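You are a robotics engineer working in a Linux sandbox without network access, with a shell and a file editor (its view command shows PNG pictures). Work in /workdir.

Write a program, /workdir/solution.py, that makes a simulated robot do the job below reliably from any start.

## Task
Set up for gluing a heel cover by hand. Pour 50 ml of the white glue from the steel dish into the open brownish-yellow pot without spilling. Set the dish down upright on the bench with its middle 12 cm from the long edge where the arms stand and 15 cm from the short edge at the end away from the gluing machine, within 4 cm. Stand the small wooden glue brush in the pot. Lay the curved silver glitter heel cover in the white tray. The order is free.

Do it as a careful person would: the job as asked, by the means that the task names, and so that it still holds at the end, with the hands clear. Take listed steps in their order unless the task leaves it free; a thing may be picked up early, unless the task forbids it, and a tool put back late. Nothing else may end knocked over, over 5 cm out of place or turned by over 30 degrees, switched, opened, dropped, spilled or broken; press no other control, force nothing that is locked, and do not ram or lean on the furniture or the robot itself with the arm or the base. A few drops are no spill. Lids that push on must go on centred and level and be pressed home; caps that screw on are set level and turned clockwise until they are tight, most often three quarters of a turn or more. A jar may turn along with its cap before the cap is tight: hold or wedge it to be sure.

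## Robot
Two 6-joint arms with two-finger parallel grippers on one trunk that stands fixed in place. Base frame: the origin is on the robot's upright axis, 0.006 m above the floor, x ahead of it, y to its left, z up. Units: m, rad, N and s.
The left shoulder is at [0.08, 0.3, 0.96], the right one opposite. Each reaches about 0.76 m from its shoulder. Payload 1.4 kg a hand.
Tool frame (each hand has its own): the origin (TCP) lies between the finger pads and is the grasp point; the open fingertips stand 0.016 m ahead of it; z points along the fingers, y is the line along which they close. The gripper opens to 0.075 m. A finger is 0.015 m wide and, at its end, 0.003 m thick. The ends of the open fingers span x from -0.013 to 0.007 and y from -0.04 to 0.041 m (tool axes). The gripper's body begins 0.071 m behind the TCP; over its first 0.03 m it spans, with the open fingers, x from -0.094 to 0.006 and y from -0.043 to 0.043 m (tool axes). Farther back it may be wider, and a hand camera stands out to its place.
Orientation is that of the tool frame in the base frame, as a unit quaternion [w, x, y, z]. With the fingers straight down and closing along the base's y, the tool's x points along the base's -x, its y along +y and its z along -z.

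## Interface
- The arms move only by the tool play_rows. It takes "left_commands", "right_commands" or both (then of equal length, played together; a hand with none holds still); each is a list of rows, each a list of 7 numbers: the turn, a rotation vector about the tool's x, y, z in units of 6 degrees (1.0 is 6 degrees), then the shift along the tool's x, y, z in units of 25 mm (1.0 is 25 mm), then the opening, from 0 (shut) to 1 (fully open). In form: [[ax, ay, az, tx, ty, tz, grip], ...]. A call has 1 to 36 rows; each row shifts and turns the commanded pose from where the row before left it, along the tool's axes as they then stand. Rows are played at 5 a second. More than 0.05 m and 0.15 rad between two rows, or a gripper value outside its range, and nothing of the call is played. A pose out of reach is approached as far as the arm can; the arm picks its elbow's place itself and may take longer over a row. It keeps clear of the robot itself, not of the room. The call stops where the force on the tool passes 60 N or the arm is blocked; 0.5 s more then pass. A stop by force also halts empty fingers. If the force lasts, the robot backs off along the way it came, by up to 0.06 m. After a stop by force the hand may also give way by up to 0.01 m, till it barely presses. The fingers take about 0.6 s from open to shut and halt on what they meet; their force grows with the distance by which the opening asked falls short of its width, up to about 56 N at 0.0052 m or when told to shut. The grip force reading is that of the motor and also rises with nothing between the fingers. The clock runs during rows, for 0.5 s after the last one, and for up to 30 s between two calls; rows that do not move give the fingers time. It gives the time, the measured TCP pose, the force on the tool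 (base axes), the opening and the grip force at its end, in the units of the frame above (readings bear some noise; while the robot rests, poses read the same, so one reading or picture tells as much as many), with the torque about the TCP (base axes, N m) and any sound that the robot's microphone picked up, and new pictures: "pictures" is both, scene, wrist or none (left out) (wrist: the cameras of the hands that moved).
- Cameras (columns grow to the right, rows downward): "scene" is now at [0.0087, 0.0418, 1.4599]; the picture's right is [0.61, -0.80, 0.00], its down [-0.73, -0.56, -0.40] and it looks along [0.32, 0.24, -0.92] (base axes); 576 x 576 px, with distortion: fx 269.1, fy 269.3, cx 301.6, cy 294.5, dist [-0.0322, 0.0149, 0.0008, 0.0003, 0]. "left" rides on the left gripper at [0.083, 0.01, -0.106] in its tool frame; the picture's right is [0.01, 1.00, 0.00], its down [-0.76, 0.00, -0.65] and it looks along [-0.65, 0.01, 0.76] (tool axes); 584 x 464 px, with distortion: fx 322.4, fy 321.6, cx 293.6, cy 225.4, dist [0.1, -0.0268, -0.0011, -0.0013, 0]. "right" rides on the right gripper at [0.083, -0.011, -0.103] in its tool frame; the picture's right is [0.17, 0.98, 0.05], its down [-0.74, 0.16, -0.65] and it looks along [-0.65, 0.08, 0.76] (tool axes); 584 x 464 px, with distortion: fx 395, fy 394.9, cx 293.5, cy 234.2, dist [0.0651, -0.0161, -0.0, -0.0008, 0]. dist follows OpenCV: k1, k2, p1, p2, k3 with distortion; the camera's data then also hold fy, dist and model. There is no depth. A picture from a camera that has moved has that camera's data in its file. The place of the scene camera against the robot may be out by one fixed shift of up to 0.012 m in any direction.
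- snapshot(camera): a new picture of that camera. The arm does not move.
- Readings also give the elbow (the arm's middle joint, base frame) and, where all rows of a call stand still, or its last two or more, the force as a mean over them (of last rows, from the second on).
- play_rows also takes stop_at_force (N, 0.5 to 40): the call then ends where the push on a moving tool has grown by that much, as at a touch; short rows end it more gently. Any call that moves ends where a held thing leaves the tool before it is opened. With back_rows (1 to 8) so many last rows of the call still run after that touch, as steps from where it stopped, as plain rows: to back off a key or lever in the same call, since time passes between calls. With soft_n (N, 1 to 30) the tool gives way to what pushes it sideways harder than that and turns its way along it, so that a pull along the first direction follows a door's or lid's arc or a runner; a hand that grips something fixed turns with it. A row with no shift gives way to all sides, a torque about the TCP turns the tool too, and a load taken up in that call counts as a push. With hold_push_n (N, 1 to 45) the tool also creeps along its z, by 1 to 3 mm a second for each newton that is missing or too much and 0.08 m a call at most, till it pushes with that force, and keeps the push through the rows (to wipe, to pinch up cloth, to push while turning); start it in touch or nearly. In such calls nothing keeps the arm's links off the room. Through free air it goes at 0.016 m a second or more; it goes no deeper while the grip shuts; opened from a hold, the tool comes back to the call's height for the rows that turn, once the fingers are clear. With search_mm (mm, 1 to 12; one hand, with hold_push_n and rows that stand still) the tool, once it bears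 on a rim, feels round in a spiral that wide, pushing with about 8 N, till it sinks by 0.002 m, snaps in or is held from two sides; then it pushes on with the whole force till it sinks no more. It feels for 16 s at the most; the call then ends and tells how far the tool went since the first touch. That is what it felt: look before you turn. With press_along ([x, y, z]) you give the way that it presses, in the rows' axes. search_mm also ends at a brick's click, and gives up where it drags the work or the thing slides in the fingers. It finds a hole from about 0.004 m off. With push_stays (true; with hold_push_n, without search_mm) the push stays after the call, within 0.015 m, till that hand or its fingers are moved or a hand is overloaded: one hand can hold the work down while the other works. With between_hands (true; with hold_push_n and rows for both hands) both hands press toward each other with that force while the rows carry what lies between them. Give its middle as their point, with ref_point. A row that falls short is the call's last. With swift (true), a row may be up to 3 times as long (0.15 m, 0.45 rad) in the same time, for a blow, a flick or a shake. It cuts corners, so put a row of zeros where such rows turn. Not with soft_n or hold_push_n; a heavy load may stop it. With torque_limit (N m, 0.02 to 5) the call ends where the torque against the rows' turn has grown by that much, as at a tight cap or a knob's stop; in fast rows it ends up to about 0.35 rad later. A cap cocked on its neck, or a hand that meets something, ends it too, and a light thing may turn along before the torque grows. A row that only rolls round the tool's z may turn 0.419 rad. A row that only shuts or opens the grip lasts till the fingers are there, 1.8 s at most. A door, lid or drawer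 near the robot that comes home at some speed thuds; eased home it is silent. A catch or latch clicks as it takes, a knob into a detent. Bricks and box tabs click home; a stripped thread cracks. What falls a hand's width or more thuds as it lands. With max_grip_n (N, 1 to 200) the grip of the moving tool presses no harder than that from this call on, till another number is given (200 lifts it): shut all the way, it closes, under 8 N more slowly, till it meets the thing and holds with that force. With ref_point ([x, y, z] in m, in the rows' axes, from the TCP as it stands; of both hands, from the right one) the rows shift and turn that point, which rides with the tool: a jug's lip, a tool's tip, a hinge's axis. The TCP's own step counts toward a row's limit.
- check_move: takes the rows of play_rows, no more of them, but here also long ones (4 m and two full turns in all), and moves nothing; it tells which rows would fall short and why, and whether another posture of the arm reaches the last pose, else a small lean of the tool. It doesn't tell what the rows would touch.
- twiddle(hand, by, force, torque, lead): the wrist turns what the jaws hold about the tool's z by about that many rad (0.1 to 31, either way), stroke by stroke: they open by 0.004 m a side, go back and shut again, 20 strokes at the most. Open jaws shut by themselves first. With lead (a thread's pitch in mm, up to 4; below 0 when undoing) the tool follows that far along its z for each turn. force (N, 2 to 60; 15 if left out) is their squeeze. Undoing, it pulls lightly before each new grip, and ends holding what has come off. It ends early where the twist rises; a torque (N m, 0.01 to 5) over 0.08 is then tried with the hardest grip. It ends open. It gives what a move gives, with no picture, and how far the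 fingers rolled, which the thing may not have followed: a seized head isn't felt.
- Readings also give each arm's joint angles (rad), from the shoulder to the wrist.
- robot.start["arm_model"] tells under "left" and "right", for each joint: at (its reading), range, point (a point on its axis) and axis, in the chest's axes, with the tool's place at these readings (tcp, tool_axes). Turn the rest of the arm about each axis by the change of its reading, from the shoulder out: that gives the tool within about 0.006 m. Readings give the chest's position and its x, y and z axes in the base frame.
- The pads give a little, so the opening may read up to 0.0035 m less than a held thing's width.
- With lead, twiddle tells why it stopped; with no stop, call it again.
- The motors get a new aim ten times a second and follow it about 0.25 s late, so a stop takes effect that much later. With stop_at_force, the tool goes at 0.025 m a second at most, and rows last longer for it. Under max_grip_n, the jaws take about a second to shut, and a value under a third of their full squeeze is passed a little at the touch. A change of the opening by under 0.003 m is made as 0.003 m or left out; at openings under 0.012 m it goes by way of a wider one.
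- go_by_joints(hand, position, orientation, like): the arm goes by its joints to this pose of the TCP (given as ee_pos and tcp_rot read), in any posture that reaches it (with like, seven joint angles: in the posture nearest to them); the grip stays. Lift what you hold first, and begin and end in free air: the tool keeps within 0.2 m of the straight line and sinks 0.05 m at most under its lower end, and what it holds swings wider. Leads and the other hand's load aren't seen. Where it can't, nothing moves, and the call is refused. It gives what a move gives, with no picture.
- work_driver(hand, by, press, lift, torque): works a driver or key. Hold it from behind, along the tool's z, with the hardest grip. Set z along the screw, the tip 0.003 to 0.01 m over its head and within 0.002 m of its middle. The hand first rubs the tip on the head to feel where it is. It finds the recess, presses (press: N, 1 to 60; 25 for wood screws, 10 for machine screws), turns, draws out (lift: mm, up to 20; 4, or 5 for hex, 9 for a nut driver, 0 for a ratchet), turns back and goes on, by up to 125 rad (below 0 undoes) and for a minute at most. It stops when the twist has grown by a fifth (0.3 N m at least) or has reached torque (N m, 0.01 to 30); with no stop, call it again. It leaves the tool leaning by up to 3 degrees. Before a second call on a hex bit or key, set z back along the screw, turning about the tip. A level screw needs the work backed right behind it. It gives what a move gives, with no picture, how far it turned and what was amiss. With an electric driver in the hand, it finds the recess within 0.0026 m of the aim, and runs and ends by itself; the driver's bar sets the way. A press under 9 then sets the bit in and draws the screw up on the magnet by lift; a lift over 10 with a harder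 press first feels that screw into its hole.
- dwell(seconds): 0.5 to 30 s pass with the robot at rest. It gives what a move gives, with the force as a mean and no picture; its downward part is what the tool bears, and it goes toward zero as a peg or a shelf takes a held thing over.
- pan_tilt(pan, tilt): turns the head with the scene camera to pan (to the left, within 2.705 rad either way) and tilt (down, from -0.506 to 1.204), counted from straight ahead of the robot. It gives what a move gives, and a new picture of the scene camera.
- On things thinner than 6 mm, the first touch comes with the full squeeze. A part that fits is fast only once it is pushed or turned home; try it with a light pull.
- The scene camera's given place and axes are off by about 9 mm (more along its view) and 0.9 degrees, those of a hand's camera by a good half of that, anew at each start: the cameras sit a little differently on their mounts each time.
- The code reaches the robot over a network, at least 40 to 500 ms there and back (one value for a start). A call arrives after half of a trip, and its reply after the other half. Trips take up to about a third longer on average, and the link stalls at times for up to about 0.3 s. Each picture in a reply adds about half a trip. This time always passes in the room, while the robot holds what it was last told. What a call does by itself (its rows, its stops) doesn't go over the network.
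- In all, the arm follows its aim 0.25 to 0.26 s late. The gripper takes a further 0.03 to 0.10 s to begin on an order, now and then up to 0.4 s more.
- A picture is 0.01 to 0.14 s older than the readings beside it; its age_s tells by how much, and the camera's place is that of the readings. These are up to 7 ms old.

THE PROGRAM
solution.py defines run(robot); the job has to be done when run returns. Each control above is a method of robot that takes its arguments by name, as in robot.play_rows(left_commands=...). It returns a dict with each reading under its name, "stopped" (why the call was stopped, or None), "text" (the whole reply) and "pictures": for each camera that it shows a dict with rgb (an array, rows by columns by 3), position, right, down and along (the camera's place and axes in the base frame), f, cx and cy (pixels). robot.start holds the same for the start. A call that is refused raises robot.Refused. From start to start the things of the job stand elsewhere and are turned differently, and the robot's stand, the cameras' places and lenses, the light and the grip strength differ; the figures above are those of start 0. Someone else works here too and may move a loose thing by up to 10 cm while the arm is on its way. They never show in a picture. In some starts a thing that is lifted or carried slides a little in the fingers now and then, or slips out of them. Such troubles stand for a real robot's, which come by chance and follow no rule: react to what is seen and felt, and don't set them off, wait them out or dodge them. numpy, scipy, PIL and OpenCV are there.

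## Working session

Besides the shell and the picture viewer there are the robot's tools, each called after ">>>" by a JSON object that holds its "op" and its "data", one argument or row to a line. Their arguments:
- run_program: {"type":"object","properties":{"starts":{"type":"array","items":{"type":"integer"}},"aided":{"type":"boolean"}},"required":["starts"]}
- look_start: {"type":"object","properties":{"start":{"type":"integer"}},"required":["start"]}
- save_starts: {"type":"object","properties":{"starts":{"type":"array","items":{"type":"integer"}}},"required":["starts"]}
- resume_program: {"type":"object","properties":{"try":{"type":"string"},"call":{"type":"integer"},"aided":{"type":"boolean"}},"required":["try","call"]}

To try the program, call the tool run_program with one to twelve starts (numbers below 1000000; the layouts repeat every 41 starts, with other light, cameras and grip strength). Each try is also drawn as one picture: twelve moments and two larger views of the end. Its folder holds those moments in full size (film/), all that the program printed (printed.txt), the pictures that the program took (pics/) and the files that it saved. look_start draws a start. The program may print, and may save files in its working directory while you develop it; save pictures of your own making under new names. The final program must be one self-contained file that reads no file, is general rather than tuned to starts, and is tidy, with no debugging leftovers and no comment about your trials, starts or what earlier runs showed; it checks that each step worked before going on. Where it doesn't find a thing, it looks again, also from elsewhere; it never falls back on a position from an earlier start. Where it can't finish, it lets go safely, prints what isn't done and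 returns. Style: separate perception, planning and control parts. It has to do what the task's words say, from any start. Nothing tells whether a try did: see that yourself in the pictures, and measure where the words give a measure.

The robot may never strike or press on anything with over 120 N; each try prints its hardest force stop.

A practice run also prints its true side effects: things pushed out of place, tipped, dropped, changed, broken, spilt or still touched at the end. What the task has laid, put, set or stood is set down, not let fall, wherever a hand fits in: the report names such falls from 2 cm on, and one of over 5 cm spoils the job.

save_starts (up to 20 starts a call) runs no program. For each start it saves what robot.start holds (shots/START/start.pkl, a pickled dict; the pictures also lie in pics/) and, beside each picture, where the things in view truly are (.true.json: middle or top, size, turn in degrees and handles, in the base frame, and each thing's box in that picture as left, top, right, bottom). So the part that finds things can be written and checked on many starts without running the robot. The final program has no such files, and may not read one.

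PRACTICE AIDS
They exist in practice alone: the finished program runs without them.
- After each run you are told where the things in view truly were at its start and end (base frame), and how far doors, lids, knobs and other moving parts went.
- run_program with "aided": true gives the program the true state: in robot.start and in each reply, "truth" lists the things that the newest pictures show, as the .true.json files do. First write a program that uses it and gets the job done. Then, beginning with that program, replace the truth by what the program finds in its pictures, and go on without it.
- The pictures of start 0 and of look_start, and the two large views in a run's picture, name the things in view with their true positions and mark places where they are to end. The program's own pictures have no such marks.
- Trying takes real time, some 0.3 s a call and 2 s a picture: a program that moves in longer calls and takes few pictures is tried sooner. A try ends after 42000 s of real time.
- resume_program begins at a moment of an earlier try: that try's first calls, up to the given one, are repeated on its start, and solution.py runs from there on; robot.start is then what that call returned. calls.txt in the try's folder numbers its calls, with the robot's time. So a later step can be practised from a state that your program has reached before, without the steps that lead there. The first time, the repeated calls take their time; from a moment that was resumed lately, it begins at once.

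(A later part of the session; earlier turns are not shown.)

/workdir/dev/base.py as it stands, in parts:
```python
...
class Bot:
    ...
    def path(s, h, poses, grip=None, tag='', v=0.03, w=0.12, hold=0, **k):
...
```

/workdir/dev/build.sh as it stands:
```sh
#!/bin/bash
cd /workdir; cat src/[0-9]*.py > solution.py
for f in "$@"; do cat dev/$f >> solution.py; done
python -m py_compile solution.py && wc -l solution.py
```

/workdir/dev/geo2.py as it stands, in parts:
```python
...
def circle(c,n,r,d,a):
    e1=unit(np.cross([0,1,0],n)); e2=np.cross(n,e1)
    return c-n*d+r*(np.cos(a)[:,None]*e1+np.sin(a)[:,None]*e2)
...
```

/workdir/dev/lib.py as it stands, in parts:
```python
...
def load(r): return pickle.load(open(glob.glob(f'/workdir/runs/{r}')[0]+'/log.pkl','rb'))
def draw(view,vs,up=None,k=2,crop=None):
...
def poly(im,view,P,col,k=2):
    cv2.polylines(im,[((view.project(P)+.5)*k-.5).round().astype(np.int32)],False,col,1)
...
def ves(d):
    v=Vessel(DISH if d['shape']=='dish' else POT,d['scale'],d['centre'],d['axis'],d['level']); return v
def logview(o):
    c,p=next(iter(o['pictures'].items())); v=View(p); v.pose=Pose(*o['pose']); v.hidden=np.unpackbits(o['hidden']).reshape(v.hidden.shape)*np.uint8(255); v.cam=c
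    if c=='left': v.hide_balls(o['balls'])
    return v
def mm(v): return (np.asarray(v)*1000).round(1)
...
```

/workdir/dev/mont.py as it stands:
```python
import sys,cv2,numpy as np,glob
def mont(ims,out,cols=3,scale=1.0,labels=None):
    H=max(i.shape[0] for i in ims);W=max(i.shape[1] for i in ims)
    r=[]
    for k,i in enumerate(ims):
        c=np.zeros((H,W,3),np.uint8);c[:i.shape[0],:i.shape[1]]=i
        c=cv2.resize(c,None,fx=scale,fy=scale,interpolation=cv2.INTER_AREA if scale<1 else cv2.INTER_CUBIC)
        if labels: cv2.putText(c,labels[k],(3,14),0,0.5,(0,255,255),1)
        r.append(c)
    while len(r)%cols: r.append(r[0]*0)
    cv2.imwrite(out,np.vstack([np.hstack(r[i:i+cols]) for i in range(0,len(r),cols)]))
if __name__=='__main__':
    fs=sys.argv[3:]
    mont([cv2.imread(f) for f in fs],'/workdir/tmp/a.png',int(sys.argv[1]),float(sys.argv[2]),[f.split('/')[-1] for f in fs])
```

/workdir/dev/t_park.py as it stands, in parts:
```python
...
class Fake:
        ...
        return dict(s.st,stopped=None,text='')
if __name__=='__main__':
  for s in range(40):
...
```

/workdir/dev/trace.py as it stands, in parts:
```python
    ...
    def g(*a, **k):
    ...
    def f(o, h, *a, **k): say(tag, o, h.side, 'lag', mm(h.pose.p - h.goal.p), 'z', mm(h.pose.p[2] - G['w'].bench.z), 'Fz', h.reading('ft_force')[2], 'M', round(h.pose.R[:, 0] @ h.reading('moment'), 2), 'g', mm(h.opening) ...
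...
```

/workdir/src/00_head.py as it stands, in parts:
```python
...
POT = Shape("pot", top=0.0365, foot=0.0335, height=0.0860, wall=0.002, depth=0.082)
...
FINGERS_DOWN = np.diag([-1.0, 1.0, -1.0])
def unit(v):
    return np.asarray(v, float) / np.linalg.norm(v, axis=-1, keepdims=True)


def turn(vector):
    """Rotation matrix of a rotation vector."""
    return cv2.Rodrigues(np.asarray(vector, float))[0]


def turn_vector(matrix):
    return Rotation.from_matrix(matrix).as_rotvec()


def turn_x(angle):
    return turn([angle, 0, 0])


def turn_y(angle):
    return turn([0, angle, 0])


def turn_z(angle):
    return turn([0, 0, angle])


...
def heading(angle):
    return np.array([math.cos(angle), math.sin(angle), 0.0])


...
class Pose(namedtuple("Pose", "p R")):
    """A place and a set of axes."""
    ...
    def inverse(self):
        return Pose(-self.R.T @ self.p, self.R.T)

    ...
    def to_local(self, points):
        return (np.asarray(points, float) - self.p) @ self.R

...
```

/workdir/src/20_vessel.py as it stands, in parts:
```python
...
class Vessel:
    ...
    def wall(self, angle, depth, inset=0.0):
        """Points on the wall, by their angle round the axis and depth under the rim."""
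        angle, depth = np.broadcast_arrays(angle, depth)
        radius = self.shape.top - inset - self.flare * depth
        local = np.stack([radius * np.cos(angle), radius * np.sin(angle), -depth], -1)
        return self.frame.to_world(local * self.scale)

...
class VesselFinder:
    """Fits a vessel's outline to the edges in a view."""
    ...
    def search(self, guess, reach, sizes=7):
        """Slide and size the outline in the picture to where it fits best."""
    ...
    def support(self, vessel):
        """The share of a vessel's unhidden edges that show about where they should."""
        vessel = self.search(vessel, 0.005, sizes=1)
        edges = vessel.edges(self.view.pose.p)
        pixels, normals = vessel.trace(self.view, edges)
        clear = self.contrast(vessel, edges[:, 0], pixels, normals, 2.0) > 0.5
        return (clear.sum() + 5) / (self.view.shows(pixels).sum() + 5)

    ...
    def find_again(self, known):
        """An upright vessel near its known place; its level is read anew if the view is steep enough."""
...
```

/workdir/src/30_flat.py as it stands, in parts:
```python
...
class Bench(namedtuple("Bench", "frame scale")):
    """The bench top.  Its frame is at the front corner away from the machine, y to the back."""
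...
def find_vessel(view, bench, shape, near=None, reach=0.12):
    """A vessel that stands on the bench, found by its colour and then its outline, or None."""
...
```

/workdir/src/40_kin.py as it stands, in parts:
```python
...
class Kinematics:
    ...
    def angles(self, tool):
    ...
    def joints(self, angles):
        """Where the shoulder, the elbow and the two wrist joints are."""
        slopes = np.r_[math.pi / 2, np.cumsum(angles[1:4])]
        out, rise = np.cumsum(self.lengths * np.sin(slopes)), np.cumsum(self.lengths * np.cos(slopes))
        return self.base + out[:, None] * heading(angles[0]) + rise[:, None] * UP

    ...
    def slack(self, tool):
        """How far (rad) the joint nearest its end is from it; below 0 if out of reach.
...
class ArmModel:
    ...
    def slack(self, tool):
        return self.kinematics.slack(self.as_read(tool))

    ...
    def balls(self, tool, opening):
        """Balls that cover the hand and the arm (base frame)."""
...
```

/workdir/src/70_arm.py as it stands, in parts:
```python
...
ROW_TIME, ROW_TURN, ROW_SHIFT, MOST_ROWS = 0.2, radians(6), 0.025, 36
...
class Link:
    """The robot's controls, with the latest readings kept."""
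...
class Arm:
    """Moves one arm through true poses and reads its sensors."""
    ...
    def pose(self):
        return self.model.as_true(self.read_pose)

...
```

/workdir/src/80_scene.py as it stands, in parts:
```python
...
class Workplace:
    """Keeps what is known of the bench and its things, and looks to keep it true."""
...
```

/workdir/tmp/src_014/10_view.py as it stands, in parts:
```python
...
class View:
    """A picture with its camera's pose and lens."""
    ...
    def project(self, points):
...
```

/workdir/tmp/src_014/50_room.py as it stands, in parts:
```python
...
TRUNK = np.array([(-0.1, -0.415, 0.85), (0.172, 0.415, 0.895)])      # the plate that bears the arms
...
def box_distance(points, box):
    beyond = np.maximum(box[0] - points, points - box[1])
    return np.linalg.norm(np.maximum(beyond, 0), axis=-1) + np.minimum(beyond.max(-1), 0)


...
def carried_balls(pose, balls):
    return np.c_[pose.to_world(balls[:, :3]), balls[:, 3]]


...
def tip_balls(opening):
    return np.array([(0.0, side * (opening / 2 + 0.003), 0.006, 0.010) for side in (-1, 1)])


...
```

```bash
cd /workdir && grep -n "plan_dish\|note pot\|watch offset" runs/020_start23/trace.txt | cut -c1-150; cat dev/t_plan.py
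```

```text
3:[  3    6.4] note pot [ 0.591 -0.032  0.823] d 0.82 sup 0.94 err None 
32:[ 72  112.6] note pot [ 0.594 -0.037  0.813] d 0.24 sup 0.86 err None [ 0.7 -1.4]
33:[ 74  116.7] note pot [ 0.605 -0.051  0.816] d 0.49 sup 0.67 err None [-0.5  2.8]
34:[ 74  116.7] watch offset [-11.2  13.8  -2.8] cam []
35:[ 74  116.7] plan_dish (3.95, 42, False) 3.1s
51:[127  202.0] note pot [ 0.594 -0.037  0.813] d 0.25 sup 0.86 err None [ 0.4 -1.1]
52:[129  206.3] note pot [ 0.599 -0.039  0.804] d 0.48 sup 0.73 err None [-0.4  3.4]
53:[129  206.3] watch offset [-15.8  16.1   5.5] cam [[-6.6, 1.3, 4.7]]
54:[129  206.3] plan_dish (4.34, 42, False) 2.8s
70:[183  293.9] note pot [ 0.594 -0.036  0.813] d 0.25 sup 0.82 err None [ 0.4 -1. ]
71:[185  298.2] note pot [ 0.592 -0.036  0.812] d 0.47 sup 0.73 err None [-0.5  2.8]
72:[185  298.2] watch offset [-13.8  16.    6. ] cam [[-6.6, 1.3, 4.7], [-6.3, 1.1, 4.4]]
73:[185  298.2] plan_dish (4.38, 42, False) 2.9s
89:[240  385.7] note pot [ 0.594 -0.037  0.813] d 0.25 sup 0.83 err None [ 0.3 -1.2]
90:[242  390.0] note pot [ 0.601 -0.038  0.756] d 0.52 sup 0.68 err None [-5.6  1.7]
91:[243  390.0] note pot [ 0.594 -0.036  0.813] d 0.25 sup 0.82 err None [ 0.3 -1. ]
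92:[243  390.0] watch offset [-20.9  17.3  62.7] cam [[-6.6, 1.3, 4.7], [-6.3, 1.1, 4.4]]
93:[243  390.0] plan_dish (4.34, 42, False) 2.8s
110:[299  482.3] note pot [ 0.594 -0.037  0.813] d 0.24 sup 0.85 err None [ 0.4 -1.1]
111:[301  486.9] note pot [ 0.585 -0.033  0.873] d 0.43 sup 0.93 err None [-0.3  2.6]
112:[302  486.9] note pot [ 0.594 -0.037  0.813] d 0.24 sup 0.87 err None [ 0.6 -1.3]
113:[302  486.9] watch offset [-11.9  13.7   2.8] cam [[-6.6, 1.3, 4.7], [-6.3, 1.1, 4.4], [-6.3, 1.1, 4.4]]
114:[302  486.9] plan_dish (3.76, 42, False) 2.7s
130:[356  576.7] note pot [ 0.594 -0.036  0.812] d 0.24 sup 0.85 err None [ 0.5 -1. ]
131:[358  581.0] note pot [ 0.597 -0.039  0.81 ] d 0.47 sup 0.69 err None [-0.4  3.2]
132:[358  581.0] watch offset [-15.2  16.6   5. ] cam [[-6.6, 1.3, 4.7], [-6.3, 1.1, 4.4], [-6.3, 1.1, 4.4], [-6.5, 1.3, 4.8]]
133:[358  581.0] plan_dish (2.5, 42, False) 2.4s
159:[432  707.2] note pot [ 0.59  -0.034  0.814] d 0.23 sup 0.74 err None [ 0.6 -1.4]
174:[482  780.1] note pot [ 0.59  -0.036  0.813] d 0.3 sup 0.68 err None [ 0.1 -2.1]
178:[502  805.8] note pot [ 0.59  -0.038  0.813] d 0.25 sup 0.79 err None [ 0.4 -1.1]
from lib import *
from t_park import Fake
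from multiprocessing import Pool
what=sys.argv[1]; seed=int(sys.argv[2]) if len(sys.argv)>2 else None
import os; exec(os.environ.get('SET',''))
deg=lambda a:int(round(np.degrees(a)))
def one(s):
    r=Fake(pickle.load(open(f'../shots/{s}/start.pkl','rb'))); link=Link(r); h=Arm(link,'right').model; l=Arm(link,'left').model
    b,P=true_places(s); t0=time.process_time(); k=None
    if seed:
        rng=np.random.default_rng(seed*100+s)
        k={'cover':[COVER,TRAY],'brush':[BRUSH,POT],'dish':[DISH,POT]}[what][rng.integers(2)]
        rad={DISH:.055,POT:.04,BRUSH:.05,TRAY:.08,COVER:.05}
        for _ in range(200):
            d=heading(rng.uniform(0,7))*rng.uniform(.05,.1); q=P[k].p+d; y=b.frame.to_local(q)[1]
            if .05<y<.21 and all(apart(q,P[n].p)>rad[k]+rad[n]+.005 for n in P if n!=k): P[k]=P[k].shifted(d); break
    rest={m:m.balls(plan_rest(m),.075) for m in (h,l)}
    lean=lambda p:deg(angle_between(p.R[:,2],-UP))
    if what=='cover':
        out=[]
        for m,o in ((l,h),(h,l)):
            room=Room(b,P,rest[o]); p=plan_cover(m,room,P[COVER],P[TRAY])
            if p: c,t=plan_laying(m,room,P[TRAY],p.flip,p.pitch); lk=plan_look(m,room,P[TRAY].p,.09,.34)
            out.append(p and f'{p.cost:.2f} pitch {deg(p.pitch)} {deg(math.asin(-t.R[2,0]))} lean {deg(math.asin(t.R[2,1]))} gap {mm(room.clearance(m.balls(t,laying_opening(t))))} z {mm(t.to_world(FOLD_POINT)[2]-b.z):.0f}')
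        if not any(out): out='NONE',P[TRAY].p,P[COVER].p
    else:
        w=plan_watch(l,Room(b,P,rest[h]),P[POT]); lb=l.balls(w,.075); eye=l.camera(w).p
        if what=='brush':
            P[DISH]=P[DISH].but(centre=b.goal+UP*P[DISH].height); br=P.pop(BRUSH)
            room=Room(b,P,rest[l]); p=plan_brush(h,room,br,P[POT]); out=p and f'{p.cost:.2f} {lean(p.grasp)} {"STOP" if p.stopover else ""}' or 'NONE'
            if p and p.stopover: br=p.stopover@p.grasp.inverse()@br; p=plan_brush(h,room,br,P[POT])
            if p:
                ih=p.grasp.inverse()@br; rel=plan_standing(h,room,P[POT],ih)[1]; ab=rel.raised(.085*b.scale+.025); up=lifted(h,room,p.grasp,BRUSH_LIFT)
                try:
                    ld=brush_load(ih,b.scale); gl=plan_glance(h,room,ab,ld); out+=f' hold {mm(-ih.to_local([0,0,.016])[0]-.0575*b.scale)} glance {gl.gap(ab)[0]:.2f}'
                    rt=plan_route(h,room,up,gl,.006,ld); out+=f' gap {min(free_gap(h,room,q,.006,ld) for q in rt):.3f}'; plan_route(h,room,gl,ab,.006,ld)
                except Trouble as e: out+=f' TROUBLE {e}'
        else:
            d=P.pop(DISH); room=Room(b,P,lb); use=lambda ih:plan_pour(h,room,ih,P[POT],radians(58),eye); p=plan_dish(h,room,d,use); p=p and namedtuple('D','cost grasp pour')(*p,use(d.carried(p[1].inverse())))
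            out=f"eye {np.linalg.norm(eye-P[POT].p):.2f} {90-deg(angle_between(eye-P[POT].p,UP))} {deg(bearing(eye-P[POT].p))} goal {apart(b.goal,h.kinematics.base):.2f} "
            if p:
                ih=d.carried(p.grasp.inverse()); c,dn=plan_set_down(h,room,ih,p.grasp,b.goal)
                out+=f"cost {p.cost:.2f} lean {lean(p.grasp)} side {deg(bearing(p.grasp.p-d.p))} pour {p.pour.cost:.2f} {deg(p.pour.bearing)} aside {deg(angle_between(p.pour.lip,ih.p-WALL_POINT))} off {apart(ih.carried(dn).p,b.goal):.2f} slack {h.slack(p.grasp):.2f} {h.slack(dn):.2f}"
            else: out+='NONE'
    return f'{s} {k and k.name or ""} {out} {time.process_time()-t0:.1f}s'
with Pool(2) as p: print('\n'.join(p.map(one,range(40))))
```

```bash
cd /workdir/dev && cat > t_pot.py <<'E'
from lib import *
ims=[]
for a in sys.argv[1:]:
    r,i=a.split(':'); L=load(r); o=L[int(i)][1]; c,p=next(iter(o['pictures'].items())); v=View(p); v.pose=Pose(*o['pose']); v.hidden=np.unpackbits(o['hidden']).reshape(v.hidden.shape)*np.uint8(255)
    d=ves(o['places']['pot'])
    t=time.process_time(); f=VesselFinder(v).find_again(d); g=find_vessel(v,Bench(Pose(*o['bench'][0]),o['bench'][1]),POT,d.p)
    print(a,c,'sight z',unit(v.pose.p-d.p)[2].round(2),f and (f.support.round(2),mm(f.p-d.p),np.degrees(f.axis[:2]).round(1)),g and (g.support.round(2),mm(g.p-d.p)),round(time.process_time()-t,1))
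    im=draw(v,[f],k=3); im=cv2.convertScaleAbs(im,alpha=1.4)
    poly(im,v,d.wall(np.linspace(0,6.3,40),0.),(0,0,255),k=3)
    c=v.project(d.p)*3; ims.append(cv2.getRectSubPix(im,(420,420),tuple(map(float,c.round()))))
cv2.imwrite('/workdir/tmp/a.png',np.hstack(ims))
E
python t_pot.py 020_start23:74 020_start23:242 020_start23:301 020_start23:358
```

```text
020_start23:74 left sight z 0.79 (np.float64(0.67), array([ -1.2, -17.3,   1.9]), array([2.7, 0.8])) None 0.7
020_start23:242 left sight z 0.73 (np.float64(0.68), array([ 15.1, -26.2, -32.1]), array([-1.9,  4.8])) (np.float64(0.72), array([-0.6,  0.9,  1.6])) 0.8
020_start23:301 left sight z 0.68 (np.float64(0.93), array([-13.7,  19.1,  36.2]), array([ 2. , -4.9])) (np.float64(0.92), array([-13.7,  19.1,  36.2])) 0.9
020_start23:358 left sight z 0.73 (np.float64(0.69), array([ 0.9, -3.5, -2.5]), array([0.5, 0.1])) (np.float64(0.7), array([ 1. , -3.6, -2.6])) 0.8
```

View /workdir/tmp/a.png

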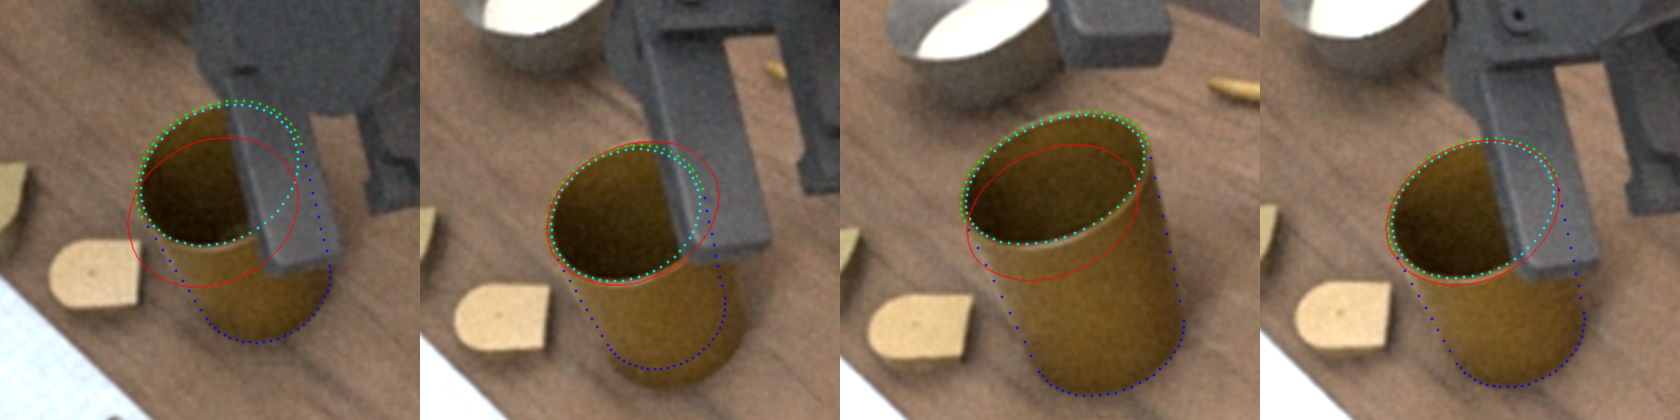

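```bash
cd /workdir/dev && cat > v_balls.py <<'E'
from lib import *
ims=[]
for a in sys.argv[1:]:
    r,i=a.split(':'); L=load(r); o=L[int(i)][1]; v=logview(o); im=cv2.convertScaleAbs(cv2.resize(v.rgb[...,::-1],None,fx=1.5,fy=1.5),alpha=1.5)
    for b in o['balls']:
        d=v.pose.to_local(b[:3])[2]
        if d>.05: cv2.circle(im,tuple((v.project(b[:3])*1.5).astype(int)),int(b[3]/d*v.lens[0,0]*1.5),(0,255,0),1)
    ims.append(im)
cv2.imwrite('/workdir/tmp/a.png',np.hstack(ims))
E
python v_balls.py 020_start23:358 020_start23:105
```

```text
(no output)
```

View /workdir/tmp/a.png

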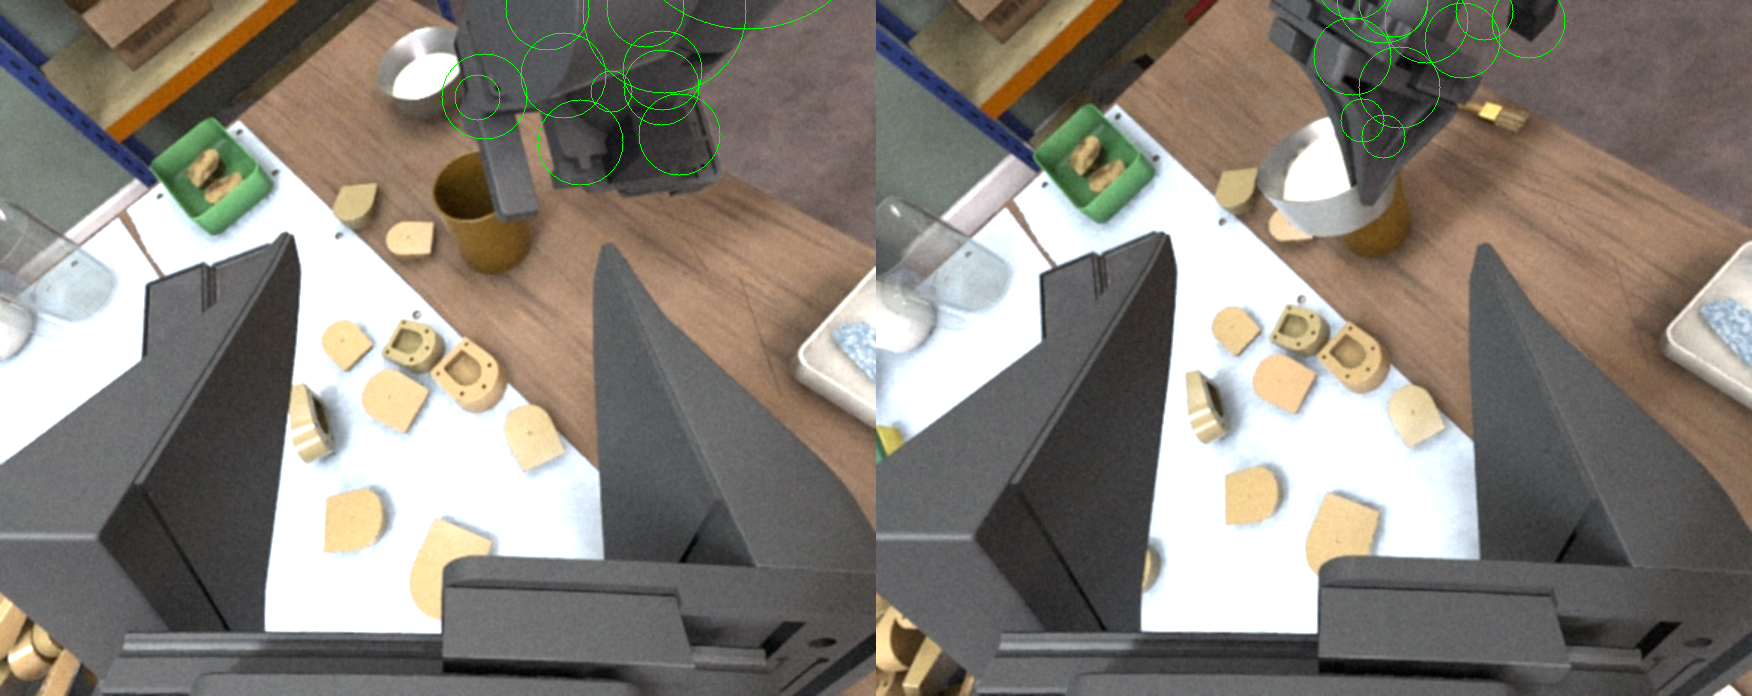

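```bash
cd /workdir/dev && cat > /tmp/q.py <<'E'
import sys; sys.path.insert(0,'/workdir/dev')
from lib import *
L=load('020_start23'); ims=[]
for i in (358,74,301):
    o=L[i][1]; v=logview(o); T=Pose(*o['tools']['right']); print('eye in tool',mm(T.to_local(v.pose.p)))
    im=cv2.convertScaleAbs(cv2.resize(v.rgb[...,::-1],None,fx=2,fy=2),alpha=1.6)
    for k,b in enumerate(o['balls'][:13]):
        p=(v.project(b[:3])*2).astype(int); d=v.pose.to_local(b[:3])[2]; cv2.putText(im,str(k),tuple(p),0,.5,(0,255,255),1); cv2.circle(im,tuple(p),int(b[3]/d*v.lens[0,0]*2),(0,255,0),1)
    ims.append(im[:420,500:1080])
print(mm(T.to_local(o['balls'][:13,:3])))
cv2.imwrite('/workdir/tmp/a.png',np.hstack(ims))
E
python /tmp/q.py
```

```text
eye in tool [-187.1 -171.3 -293. ]
eye in tool [-147.8 -182.1 -312.6]
eye in tool [-217.1 -162.6 -275.3]
[[ -44.    -0.  -125. ]
 [  90.1   -3.3 -113.8]
 [  35.     0.  -105. ]
 [ -14.   -45.4  -26. ]
 [ -32.   -55.3  -55. ]
 [ -78.   -28.   -87. ]
 [ -44.   -28.   -87. ]
 [ -10.   -28.   -87. ]
 [ -14.    45.4  -26. ]
 [ -32.    55.4  -55. ]
 [ -78.    28.   -87. ]
 [ -44.    28.   -87. ]
 [ -10.    28.   -87. ]]
```

View /workdir/tmp/a.png

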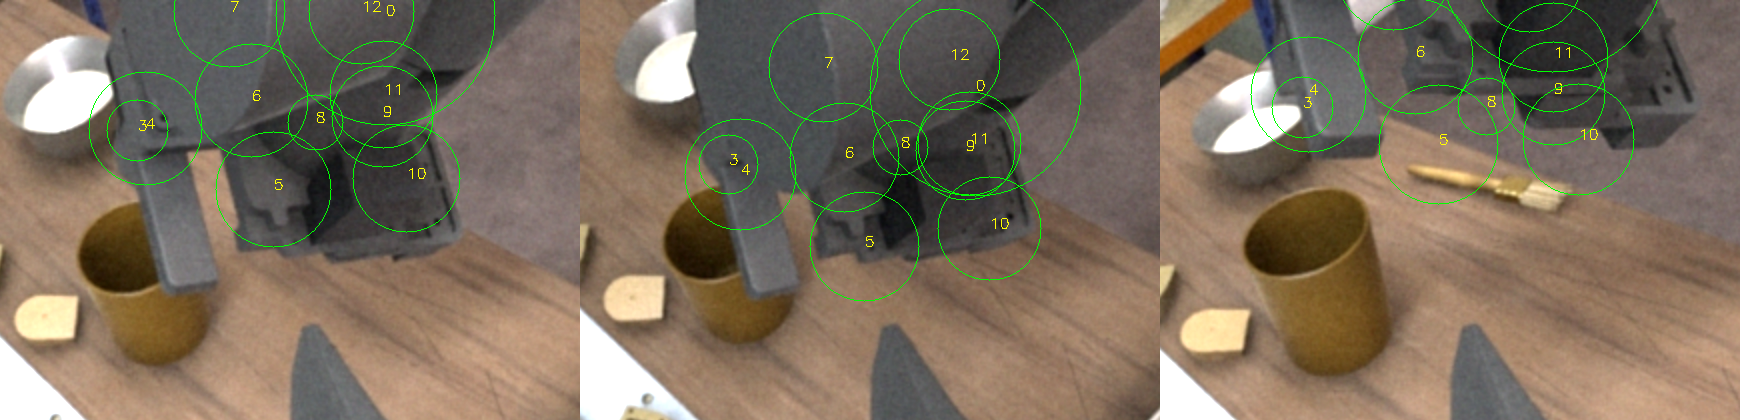

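View /workdir/start0/pics/000_scene.png

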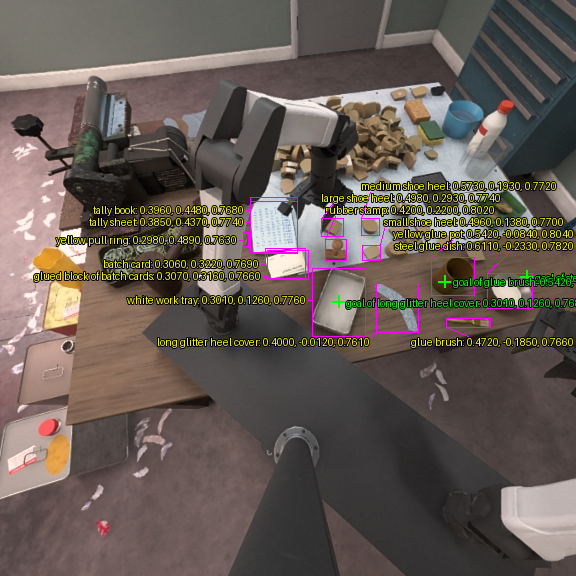

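```bash
cd /workdir && cat > dev/probe.py <<'E'

import pickle
def run(robot):
    w = Workplace(robot); rng = np.random.default_rng(1); out = []
    for n in range(700):
        arm = w.hand if n % 3 else w.other; k = arm.model.kinematics; s = 1 if arm is w.hand else -1
        while True:
            p = np.array([0.42, s * rng.uniform(-0.35, 0.17), rng.uniform(0.72, 0.84)])
            R = turn(heading(rng.uniform(0, 7)) * rng.uniform(0, 0.85)) @ turn_z(rng.uniform(0, 7)) @ FINGERS_DOWN
            if k.slack(Pose(p, R)) > 0.05 and k.slack(Pose(p - [0.17, 0, 0], R)) > 0.05: break
        poses = [Pose(p + [0, 0, 0.08], R)] + [Pose(p - [0.008 * i, 0, 0], R) for i in range(35)]
        rows = []; at = arm.aim
        for q in poses:
            st = at.inverse() @ q; at = q
            rows.append(np.r_[turn_vector(st.R) / ROW_TURN, st.p / ROW_SHIFT, 0.4].tolist())
        try: r = robot.check_move(**{arm.side + '_commands': rows}); t = r['text']
        except robot.Refused as e: t = 'REFUSED ' + str(e); r = {}
        if n < 3: print(t, list(r))
        out.append((arm.side, p, R, t))
    pickle.dump((dict(robot.start), out), open('probe.pkl', 'wb'))
E
dev/build.sh probe.py
```

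```text
2292 solution.py
```

>>> {"op": "run_program", "data": {
  "starts": [28],
  "aided": true
}}

```text
start 28: the program ran to its end; ended at 240 s after 700 calls; force stops 0; side effects: none; picture: runs/021_start28/film.png
truly, at the start (base frame, m): steel glue dish middle [0.419, -0.294, 0.738], turned 2.0 degrees; yellow glue pot middle [0.377, -0.148, 0.76], turned 111.0 degrees; bench back strip top [0.334, 0.156, 0.718], turned 97.0 degrees; glue brush middle [0.273, -0.156, 0.723], turned -55.0 degrees; long glitter heel cover middle [0.343, 0.001, 0.719], its own corners [[0.382, -0.002, 0.719], [0.392, 0.052, 0.719], [0.272, -0.011, 0.719], [0.323, -0.033, 0.719]], 100% lying open; white work tray middle [0.343, 0.21, 0.733], turned 58.0 degrees; batch card middle [0.495, 0.293, 0.727], turned 106.0 degrees; glued block of batch cards middle [0.492, 0.287, 0.723], turned 99.0 degrees; medium shoe heel middle [0.544, -0.302, 0.729], turned 37.0 degrees; rubber stamp middle [0.498, 0.118, 0.758], turned 92.0 degrees; small shoe heel middle [0.579, -0.228, 0.728], turned -71.0 degrees; medium shoe heel middle [0.534, -0.085, 0.725], turned 118.0 degrees; small shoe heel middle [0.584, -0.151, 0.728], turned -123.0 degrees; large shoe heel middle [0.511, -0.029, 0.726], turned 100.0 degrees; tally sheet middle [0.624, 0.32, 0.732], its own corners [[0.714, 0.263, 0.731], [0.708, 0.387, 0.731], [0.534, 0.378, 0.732], [0.54, 0.254, 0.731]], 100% lying open; wooden mallet middle [0.604, 0.554, 0.77], turned 158.0 degrees
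truly, at the end (base frame, m): steel glue dish middle [0.419, -0.294, 0.738], turned 2.0 degrees; yellow glue pot middle [0.377, -0.148, 0.76], turned 111.0 degrees; bench back strip top [0.334, 0.156, 0.718], turned 97.0 degrees; glue brush middle [0.273, -0.156, 0.723], turned -55.0 degrees; long glitter heel cover middle [0.343, 0.001, 0.719], its own corners [[0.382, -0.002, 0.719], [0.392, 0.052, 0.719], [0.272, -0.011, 0.719], [0.323, -0.033, 0.719]], 100% lying open; white work tray middle [0.343, 0.21, 0.733], turned 58.0 degrees; batch card middle [0.495, 0.293, 0.727], turned 106.0 degrees; glued block of batch cards middle [0.492, 0.287, 0.723], turned 99.0 degrees; medium shoe heel middle [0.544, -0.302, 0.729], turned 37.0 degrees; rubber stamp middle [0.498, 0.118, 0.758], turned 92.0 degrees; small shoe heel middle [0.579, -0.228, 0.728], turned -71.0 degrees; medium shoe heel middle [0.534, -0.085, 0.725], turned 118.0 degrees; small shoe heel middle [0.584, -0.151, 0.728], turned -123.0 degrees; large shoe heel middle [0.511, -0.029, 0.726], turned 100.0 degrees; tally sheet middle [0.624, 0.32, 0.732], its own corners [[0.714, 0.263, 0.731], [0.708, 0.387, 0.731], [0.534, 0.378, 0.732], [0.54, 0.254, 0.731]], 100% lying open; wooden mallet middle [0.604, 0.554, 0.77], turned 158.0 degrees
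left hand would fall short: row 33, 34, 35, 36 (row 33: the arm would meet the robot's body; short by 0.007 m and 0.0 rad; no clear posture reaches the last pose from here) ['stopped', 'text', 'left hand would fall short', 'truth', 'pictures']
right hand would fall short: row 25, 26, 27, 28, 29, 30, 31, 32, 33, 34, 35, 36 (row 25: the arm would meet the robot's body; short by 0.009 m and 0.0 rad; no clear posture reaches the last pose from here) ['stopped', 'text', 'right hand would fall short', 'truth', 'pictures']
right hand would fall short: row 31, 32, 33, 34, 35, 36 (row 31: the arm would meet the robot's body; short by 0.01 m and 0.0 rad; no clear posture reaches the last pose from here) ['stopped', 'text', 'right hand would fall short', 'truth', 'pictures']
```

```bash
cd /workdir/dev && cat > t_guard.py <<'E'
from lib import *
from t_park import Fake
import re
st,out=pickle.load(open('/workdir/runs/021_start28/probe.pkl','rb'))
link=Link(Fake(st)); M={s:Arm(link,s).model for s in ('left','right')}
D=[]
for side,p,R,t in out:
    m=re.search(r"\(row (\d+): ([^;]*); short by ([\d.]+) m",t)
    if not m or 'body' not in m[2] or int(m[1])<4: continue
    n=int(m[1])-2; D.append((side,Pose(p-[0.008*(n-0.5),0,0],R)))
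if __name__=='__main__':
    print(len(D)); G=[]
    for side,T in D:
        b=M[side].balls(T,0.03); g=box_distance(b[:,:3],TRUNK)-b[:,3]; G.append((g.argmin(),g.min(),*b[g.argmin(),:3]))
    G=np.array(G)
    for k in np.unique(G[:,0]):
        g=G[G[:,0]==k]; print(int(k),len(g),mm(np.percentile(g[:,1],[0,10,50,90,100])),'z',mm(np.percentile(g[:,4],[0,50,100])))
    im=np.full((700,1400,3),255,np.uint8)
    for k,g,x,y,z in G:
        cv2.putText(im,str(int(k)),(int((y+.45)*750),int(600-g*6000)),0,.35,(0,0,0),1); cv2.putText(im,str(int(k)),(int(700+(z-.7)*2000),int(600-g*6000)),0,.35,(0,0,0),1)
    for g in np.arange(0,.1,.01): cv2.line(im,(0,int(600-g*6000)),(1400,int(600-g*6000)),(200,200,255),1)
    cv2.imwrite('/workdir/tmp/a.png',im)
E
python t_guard.py
```

```text
657
1 336 [-48.5 -44.9 -21.1  12.7  44.6] z [780.3 864.1 943.7]
2 18 [-37.8 -32.3 -11.    6.    9.6] z [849.2 895.8 922.6]
3 1 [3. 3. 3. 3. 3.] z [863.8 863.8 863.8]
4 23 [-18.3 -12.9  -0.1   6.4   9.5] z [831.7 873.9 894.7]
5 28 [-21.  -13.    3.4  10.1  16.8] z [831.2 861.7 903.3]
6 2 [ 7.3  8.8 14.8 20.8 22.2] z [828.6 840.4 852.2]
7 27 [-13.7 -11.9  -0.3  10.5  26.2] z [816.4 888.  913.5]
8 6 [0.8 0.8 1.9 7.  7.2] z [862.3 865.5 870.1]
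9 41 [-19.8 -10.8  -0.6   6.8  10.6] z [823.5 870.8 896.8]
10 53 [-21.9 -11.3   1.2  13.9  33.6] z [805.4 865.2 905.7]
11 2 [10.3 10.8 12.6 14.4 14.9] z [840.9 843.3 845.7]
12 27 [-15.1  -8.4   4.7  19.2  25.1] z [818.4 883.7 917.5]
20 4 [-20.4 -20.2 -18.8  10.4  22.6] z [885.4 901.5 944.9]
21 89 [-44.3 -33.9 -12.2  19.7  50.3] z [810.8 891.1 928.3]
```

View /workdir/tmp/a.png

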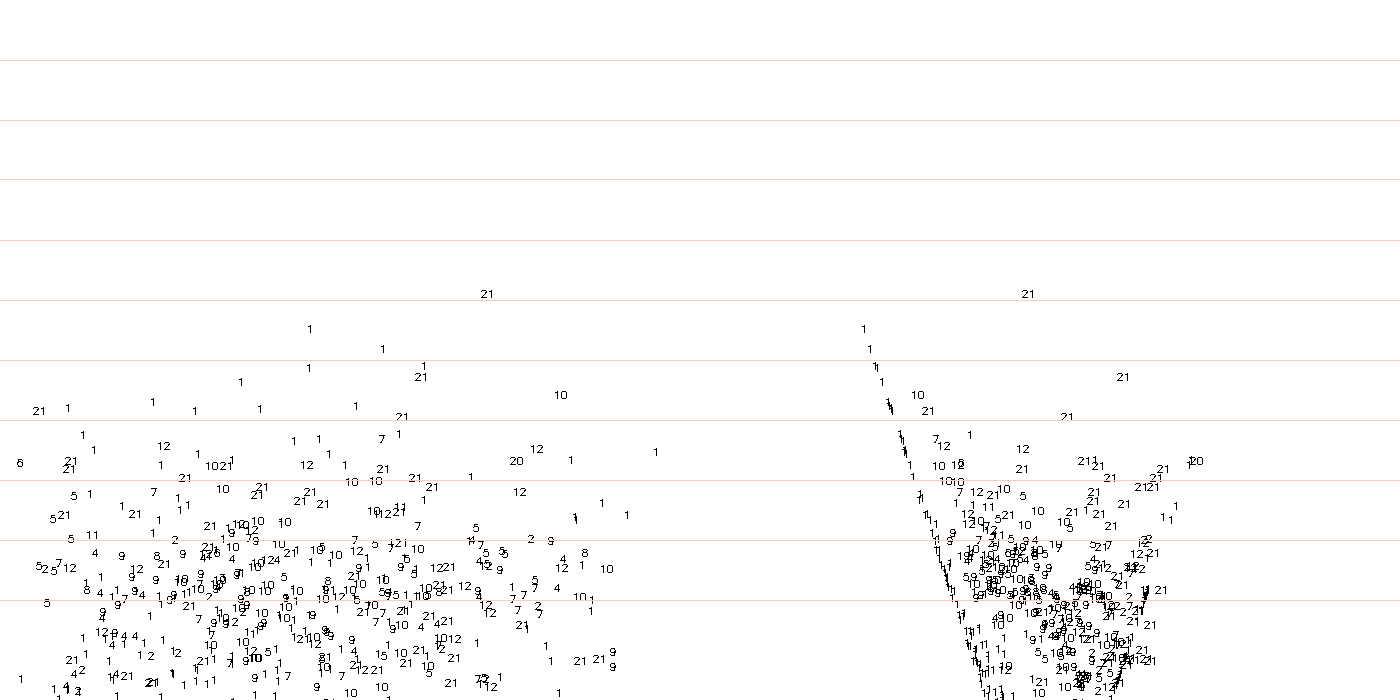

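```bash
cd /workdir/dev && cat > t_guard2.py <<'E'
from t_guard import *
F=[]
for side,T in D:
    k=M[side].kinematics; a=k.angles(T)
    if a is None: continue
    J=k.joints(a); R1=turn_z(a[0])@turn_y(a[1:4].sum()); R2=R1@turn_x(a[4])
    b=M[side].balls(T,0.03); b=np.delete(b,[1,2],0)
    F.append((T,Pose(J[3],R2),Pose(J[3],R1),b,a))
Rm=np.array([[f[i].R for i in range(3)] for f in F]); Pm=np.array([[f[i].p for i in range(3)] for f in F])
print(M['right'].kinematics.wrist,M['right'].kinematics.lengths)
B=np.array([f[3] for f in F]); g0=box_distance(B[...,:3],TRUNK)-B[...,3]
print('no camera',mm(np.percentile(g0.min(1),[0,5,25,50,75,95,100])), 'no wrist',mm(np.percentile(g0[:,:-1].min(1),[0,5,25,50,75,95,100])))
own=np.array([0]*8+[1]*5+[2]*4)
def gaps(x):
    X=x[2:].reshape(-1,4); W=np.einsum('nkij,kj->nki',Rm[:,own],X[:,:3])+Pm[:,own]
    box=TRUNK.copy(); box[:,2]+=x[:2]
    return box_distance(W,box)-X[:,3]
best=None
for seed in range(10):
    rng=np.random.default_rng(seed); X=np.c_[rng.normal(0,.03,(len(own),3)),np.full(len(own),.02)]
    X[:8,:3]+=[-.04,0,-.06]; x=np.r_[0,0,X.ravel()]
    for s in (.008,.004,.001):
        def res(x):
            g=gaps(x); m=g.min(1); return np.r_[m-s*np.log(np.exp(-(g-m[:,None])/s).sum(1)),(x[2:].reshape(-1,4)[:,3]-.02)*.3]
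        x=least_squares(res,x,loss='soft_l1',f_scale=.003,max_nfev=40).x
    r=gaps(x).min(1); print(seed,mm(r.std()),mm([r.min(),r.max()]),mm(x[:2]))
    if best is None or r.std()<best[0]: best=r.std(),x
x=best[1]; print(np.c_[own,mm(x[2:].reshape(-1,4)),np.bincount(gaps(x).argmin(1),minlength=len(own))])
E
OMP_NUM_THREADS=1 python t_guard2.py
```

```text
[-0.044  -0.0001 -0.1663] [0.020008498194517246, np.float64(0.2639623268574513), np.float64(0.2522184767220674), np.float64(0.07401630448701313)]
no camera [-44.3 -21.9  -4.2   4.8  24.2  67.9  82.8] no wrist [-22.8 -13.2  -2.4   6.1  30.8  73.2  90. ]
0 4.5 [-10.3  29.6] [ 68.2 -77.2]
1 4.9 [-11.9  50.8] [ 102.1 -136.2]
2 5.3 [-11.9  31.7] [ 105.  -158.3]
3 4.0 [-12.   16.4] [-62.1 -29.1]
4 5.3 [-12.7  33.5] [  97.8 -141.5]
5 6.2 [-14.5  51.8] [-65.7 -30.5]
6 4.1 [-18.5  18.5] [-37.6 -37.4]
7 6.2 [-16.4  49.8] [-64.6 -31.4]
8 5.4 [-15.2  24.7] [ 96.4 -93.9]
9 4.9 [-15.1  25.3] [ 46.3 -81.6]
[[   0.   119.6   -6.6  -11.7  -32.9   36. ]
 [   0.   -81.1  -46.6  -59.2    7.1   38. ]
 [   0.  -190.6   21.   -65.9  -34.2    5. ]
 [   0.    80.7   -1.3 -119.2    8.   194. ]
 [   0.   -11.5  -37.3  -54.5   17.1  113. ]
 [   0.   -82.2   47.8  -61.4    5.1   59. ]
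 [   0.   -11.8   12.9   41.3   18.4   21. ]
 [   0.    -9.1   42.   -50.8   12.2  119. ]
 [   1.    31.1    1.9  113.1   19.9   21. ]
 [   1.    18.5  -32.6   20.9   -6.1    7. ]
 [   1.   -64.7   29.3   33.4   20.     4. ]
 [   1.     9.6    2.4    0.8   14.    14. ]
 [   1.  -154.9   40.   -59.6   15.6    5. ]
 [   2.   -78.    -2.4  -49.8   20.     0. ]
 [   2.   -24.5  -16.2  -20.4   19.     2. ]
 [   2.    57.7  149.4   69.1  -35.1   19. ]
 [   2.   -16.6  -18.8  -76.6   20.     0. ]]
```

```bash
cd /workdir/dev && cat > t_guard3.py <<'E'
from t_guard import *
B=np.array([b for b in (M[s].balls(T,0.03) for s,T in D) if len(b)==22]); B2=np.array([b for b in (M[s].balls(T,0.075) for s,T in D) if len(b)==22])
for name,BB in (('30',B),('75',B2)):
  for nb in (1,2):
    def gaps(x):
        return np.min([box_distance(BB[...,:3],np.array([(-.1,-.415,x[4*i+1]),(x[4*i],.415,x[4*i+2])]))-x[4*i+3] for i in range(nb)],axis=0)-BB[...,3]-np.r_[0,x[-2],np.zeros(19),x[-1]]
    best=None
    for seed in range(12):
        rng=np.random.default_rng(seed); x=np.r_[np.tile([.16,.8,.87,0],nb)+rng.normal(0,.015,4*nb),0,0]
        f=least_squares(lambda x:gaps(x).min(1),x,loss='soft_l1',f_scale=.004)
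        if best is None or f.cost<best.cost: best=f
    g=gaps(best.x); r=g.min(1); print(name,nb,mm(best.x),mm(r.std()),mm(np.percentile(r,[0,2,10,50,90,98,100])))
    print([(k,int((g.argmin(1)==k).sum()),float(mm(np.median(r[g.argmin(1)==k]))),float(mm(r[g.argmin(1)==k].max()))) for k in range(22) if (g.argmin(1)==k).any()])
E
OMP_NUM_THREADS=1 python t_guard3.py
```

```text
30 1 [212.9 753.4 891.7 -37.5 -21.1 -29.2] 8.4 [-27.5 -18.9  -8.4   0.1   8.3  18.5  54.4]
[(0, 6, -5.6, -3.8), (1, 175, 0.4, 19.5), (2, 40, -3.0, 24.8), (3, 27, 4.3, 28.2), (4, 69, 2.6, 32.4), (5, 37, -3.0, 15.4), (6, 2, -2.5, 0.8), (7, 50, -3.1, 36.4), (8, 56, 3.6, 54.4), (9, 82, 0.1, 13.8), (10, 57, -1.6, 11.8), (12, 46, -0.2, 45.4), (20, 3, -1.9, 0.6), (21, 7, -0.9, 5.9)]
30 2 [264.9 840.2 952.4 -72.6 321.1 837.  834.6 -18.1 -82.  -54.8] 5.4 [-27.5 -13.8  -6.4  -0.    5.5  10.4  23.1]
[(0, 182, -3.5, 13.1), (2, 31, 2.4, 12.8), (3, 5, 8.3, 10.6), (4, 71, -0.0, 17.2), (5, 23, -0.2, 6.0), (6, 23, 0.9, 4.5), (7, 74, 1.1, 23.1), (8, 3, 5.6, 5.9), (9, 92, -0.4, 13.7), (10, 40, -0.0, 13.1), (11, 44, 0.4, 4.8), (12, 63, 0.2, 22.8), (20, 6, -11.9, 5.9)]
75 1 [206.8 772.2 888.6 -39.5 -13.2 -22.1] 9.5 [-22.5 -17.2 -10.4  -0.    9.1  24.7  61.8]
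[(0, 3, -6.1, 1.5), (1, 179, -0.4, 31.6), (2, 35, 1.4, 26.9), (3, 40, 2.3, 33.8), (4, 99, -1.5, 27.9), (5, 18, -2.3, 20.6), (6, 1, 6.5, 6.5), (7, 21, 2.3, 45.1), (8, 77, 2.7, 61.8), (9, 113, -2.7, 16.2), (10, 33, 3.3, 15.3), (11, 1, 10.1, 10.1), (12, 18, -2.7, 52.7), (20, 1, -11.6, -11.6), (21, 18, -0.7, 6.9)]
75 2 [   240.3    792.7    832.     -38.8    453.7  88385.3 -86162.9  87230.6   -251.4   -272. ] 3.7 [-11.9  -4.5  -3.6  -0.2   5.   11.1  13.9]
[(0, 21, -5.3, 8.3), (2, 8, 5.7, 12.8), (4, 16, -0.4, 4.1), (5, 5, 1.4, 10.6), (6, 2, 2.8, 3.2), (7, 2, -1.6, -1.6), (8, 1, 9.5, 9.5), (9, 26, -1.0, 5.0), (10, 8, 0.4, 7.0), (11, 8, 1.1, 6.5), (12, 10, 0.5, 5.3), (13, 262, -0.2, 13.2), (14, 30, -0.5, 11.7), (15, 11, 4.6, 10.3), (16, 35, 0.6, 13.6), (17, 122, 0.1, 13.9), (18, 83, -1.0, 10.1), (19, 7, -2.2, 2.1)]
```

```bash
cd /workdir/dev && cat > t_guard3.py <<'E'
from t_guard import *
for op in (0.0,0.03,0.075):
    BB=np.array([b for b in (np.vstack([M[s].balls(T,op),carried_balls(T,tip_balls(op))]) for s,T in D) if len(b)==24])
    def gaps(x):
        return box_distance(BB[...,:3],np.array([(-.1,-.415,x[1]),(x[0],.415,x[2])]))-BB[...,3]-np.r_[0,x[-2],np.zeros(19),x[-1],0,0]
    best=None
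    for seed in range(12):
        rng=np.random.default_rng(seed); x=np.r_[np.array([.16,.76,.87])+rng.normal(0,.03,3),0,0]
        f=least_squares(lambda x:gaps(x).min(1),x,loss='soft_l1',f_scale=.004)
        if best is None or f.cost<best.cost: best=f
    g=gaps(best.x); r=g.min(1); print(op,mm(best.x),mm(r.std()),mm(np.percentile(r,[0,2,10,50,90,98,100])))
    print([(k,int((g.argmin(1)==k).sum()),float(mm(np.median(r[g.argmin(1)==k]))),float(mm(r[g.argmin(1)==k].max()))) for k in range(24) if (g.argmin(1)==k).any()])
    if op==.03:
        im=np.full((900,1200,3),255,np.uint8); px=lambda x,z:(int((x-.05)*4000),int((.93-z)*4000))
        for b in BB.reshape(-1,4):
            if b[3]!=.048: cv2.circle(im,px(b[0],b[2]),int((b[3]-.01*(b[3]==.026))*4000),(200,200,200),-1)
        for x in np.arange(.06,.3,.02): cv2.line(im,px(x,1),px(x,0),(255,150,150)); cv2.putText(im,f'{x:.2f}',px(x,.92),0,.4,(0,0,0))
        for z in np.arange(.72,.93,.02): cv2.line(im,px(0,z),px(1,z),(255,150,150)); cv2.putText(im,f'{z:.2f}',px(.05,z),0,.4,(0,0,0))
        cv2.imwrite('/workdir/tmp/a.png',im)
E
OMP_NUM_THREADS=1 python t_guard3.py
```

```text
0.0 [271.9 846.  816.3  -4.2 -53.2] 7.4 [-21.1 -15.5  -6.7  -0.2  10.8  16.4  22.3]
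[(0, 86, -6.6, 10.8), (1, 39, -0.3, 22.3), (2, 18, 0.7, 8.4), (3, 60, 5.3, 17.9), (4, 78, -2.7, 10.2), (5, 14, -4.6, 6.4), (6, 22, -3.6, 3.7), (7, 49, -3.3, 7.6), (8, 56, 6.5, 19.6), (9, 63, -3.0, 7.1), (10, 17, -4.2, 5.9), (11, 30, -5.1, 2.8), (12, 42, -2.8, 7.2), (20, 1, 5.7, 5.7), (22, 32, 9.5, 19.5), (23, 50, 8.6, 17.8)]
0.03 [272.8 842.  812.9  -5.5 -40.9] 7.0 [-21.4 -17.   -7.1  -0.4   8.9  15.2  26.1]
[(0, 68, -8.1, 6.8), (1, 33, -1.0, 16.8), (2, 12, -1.4, 8.2), (3, 53, 4.9, 13.8), (4, 84, -3.2, 8.4), (5, 16, -1.8, 3.8), (6, 27, -4.4, 3.2), (7, 53, -3.3, 5.2), (8, 56, 4.6, 17.6), (9, 75, -3.2, 8.7), (10, 16, -3.6, 3.3), (11, 18, -3.0, 5.5), (12, 46, -3.4, 8.3), (20, 1, 8.6, 8.6), (22, 43, 7.6, 18.8), (23, 56, 7.7, 26.1)]
0.075 [271.6 842.1 813.7  -5.5 -42.3] 6.9 [-21.7 -17.1  -6.7  -0.1   9.3  14.2  20.9]
[(0, 69, -8.6, 6.9), (1, 35, -0.9, 14.8), (2, 14, -1.8, 8.3), (3, 55, 4.7, 16.7), (4, 82, -2.2, 8.7), (5, 21, -2.4, 3.7), (6, 31, -4.5, 2.6), (7, 51, -2.6, 9.5), (8, 58, 3.9, 16.6), (9, 73, -0.5, 9.5), (10, 15, -3.6, 2.5), (11, 20, -4.0, 6.3), (12, 52, -3.7, 9.8), (20, 1, 8.1, 8.1), (22, 37, 8.5, 18.5), (23, 43, 9.7, 20.9)]
```

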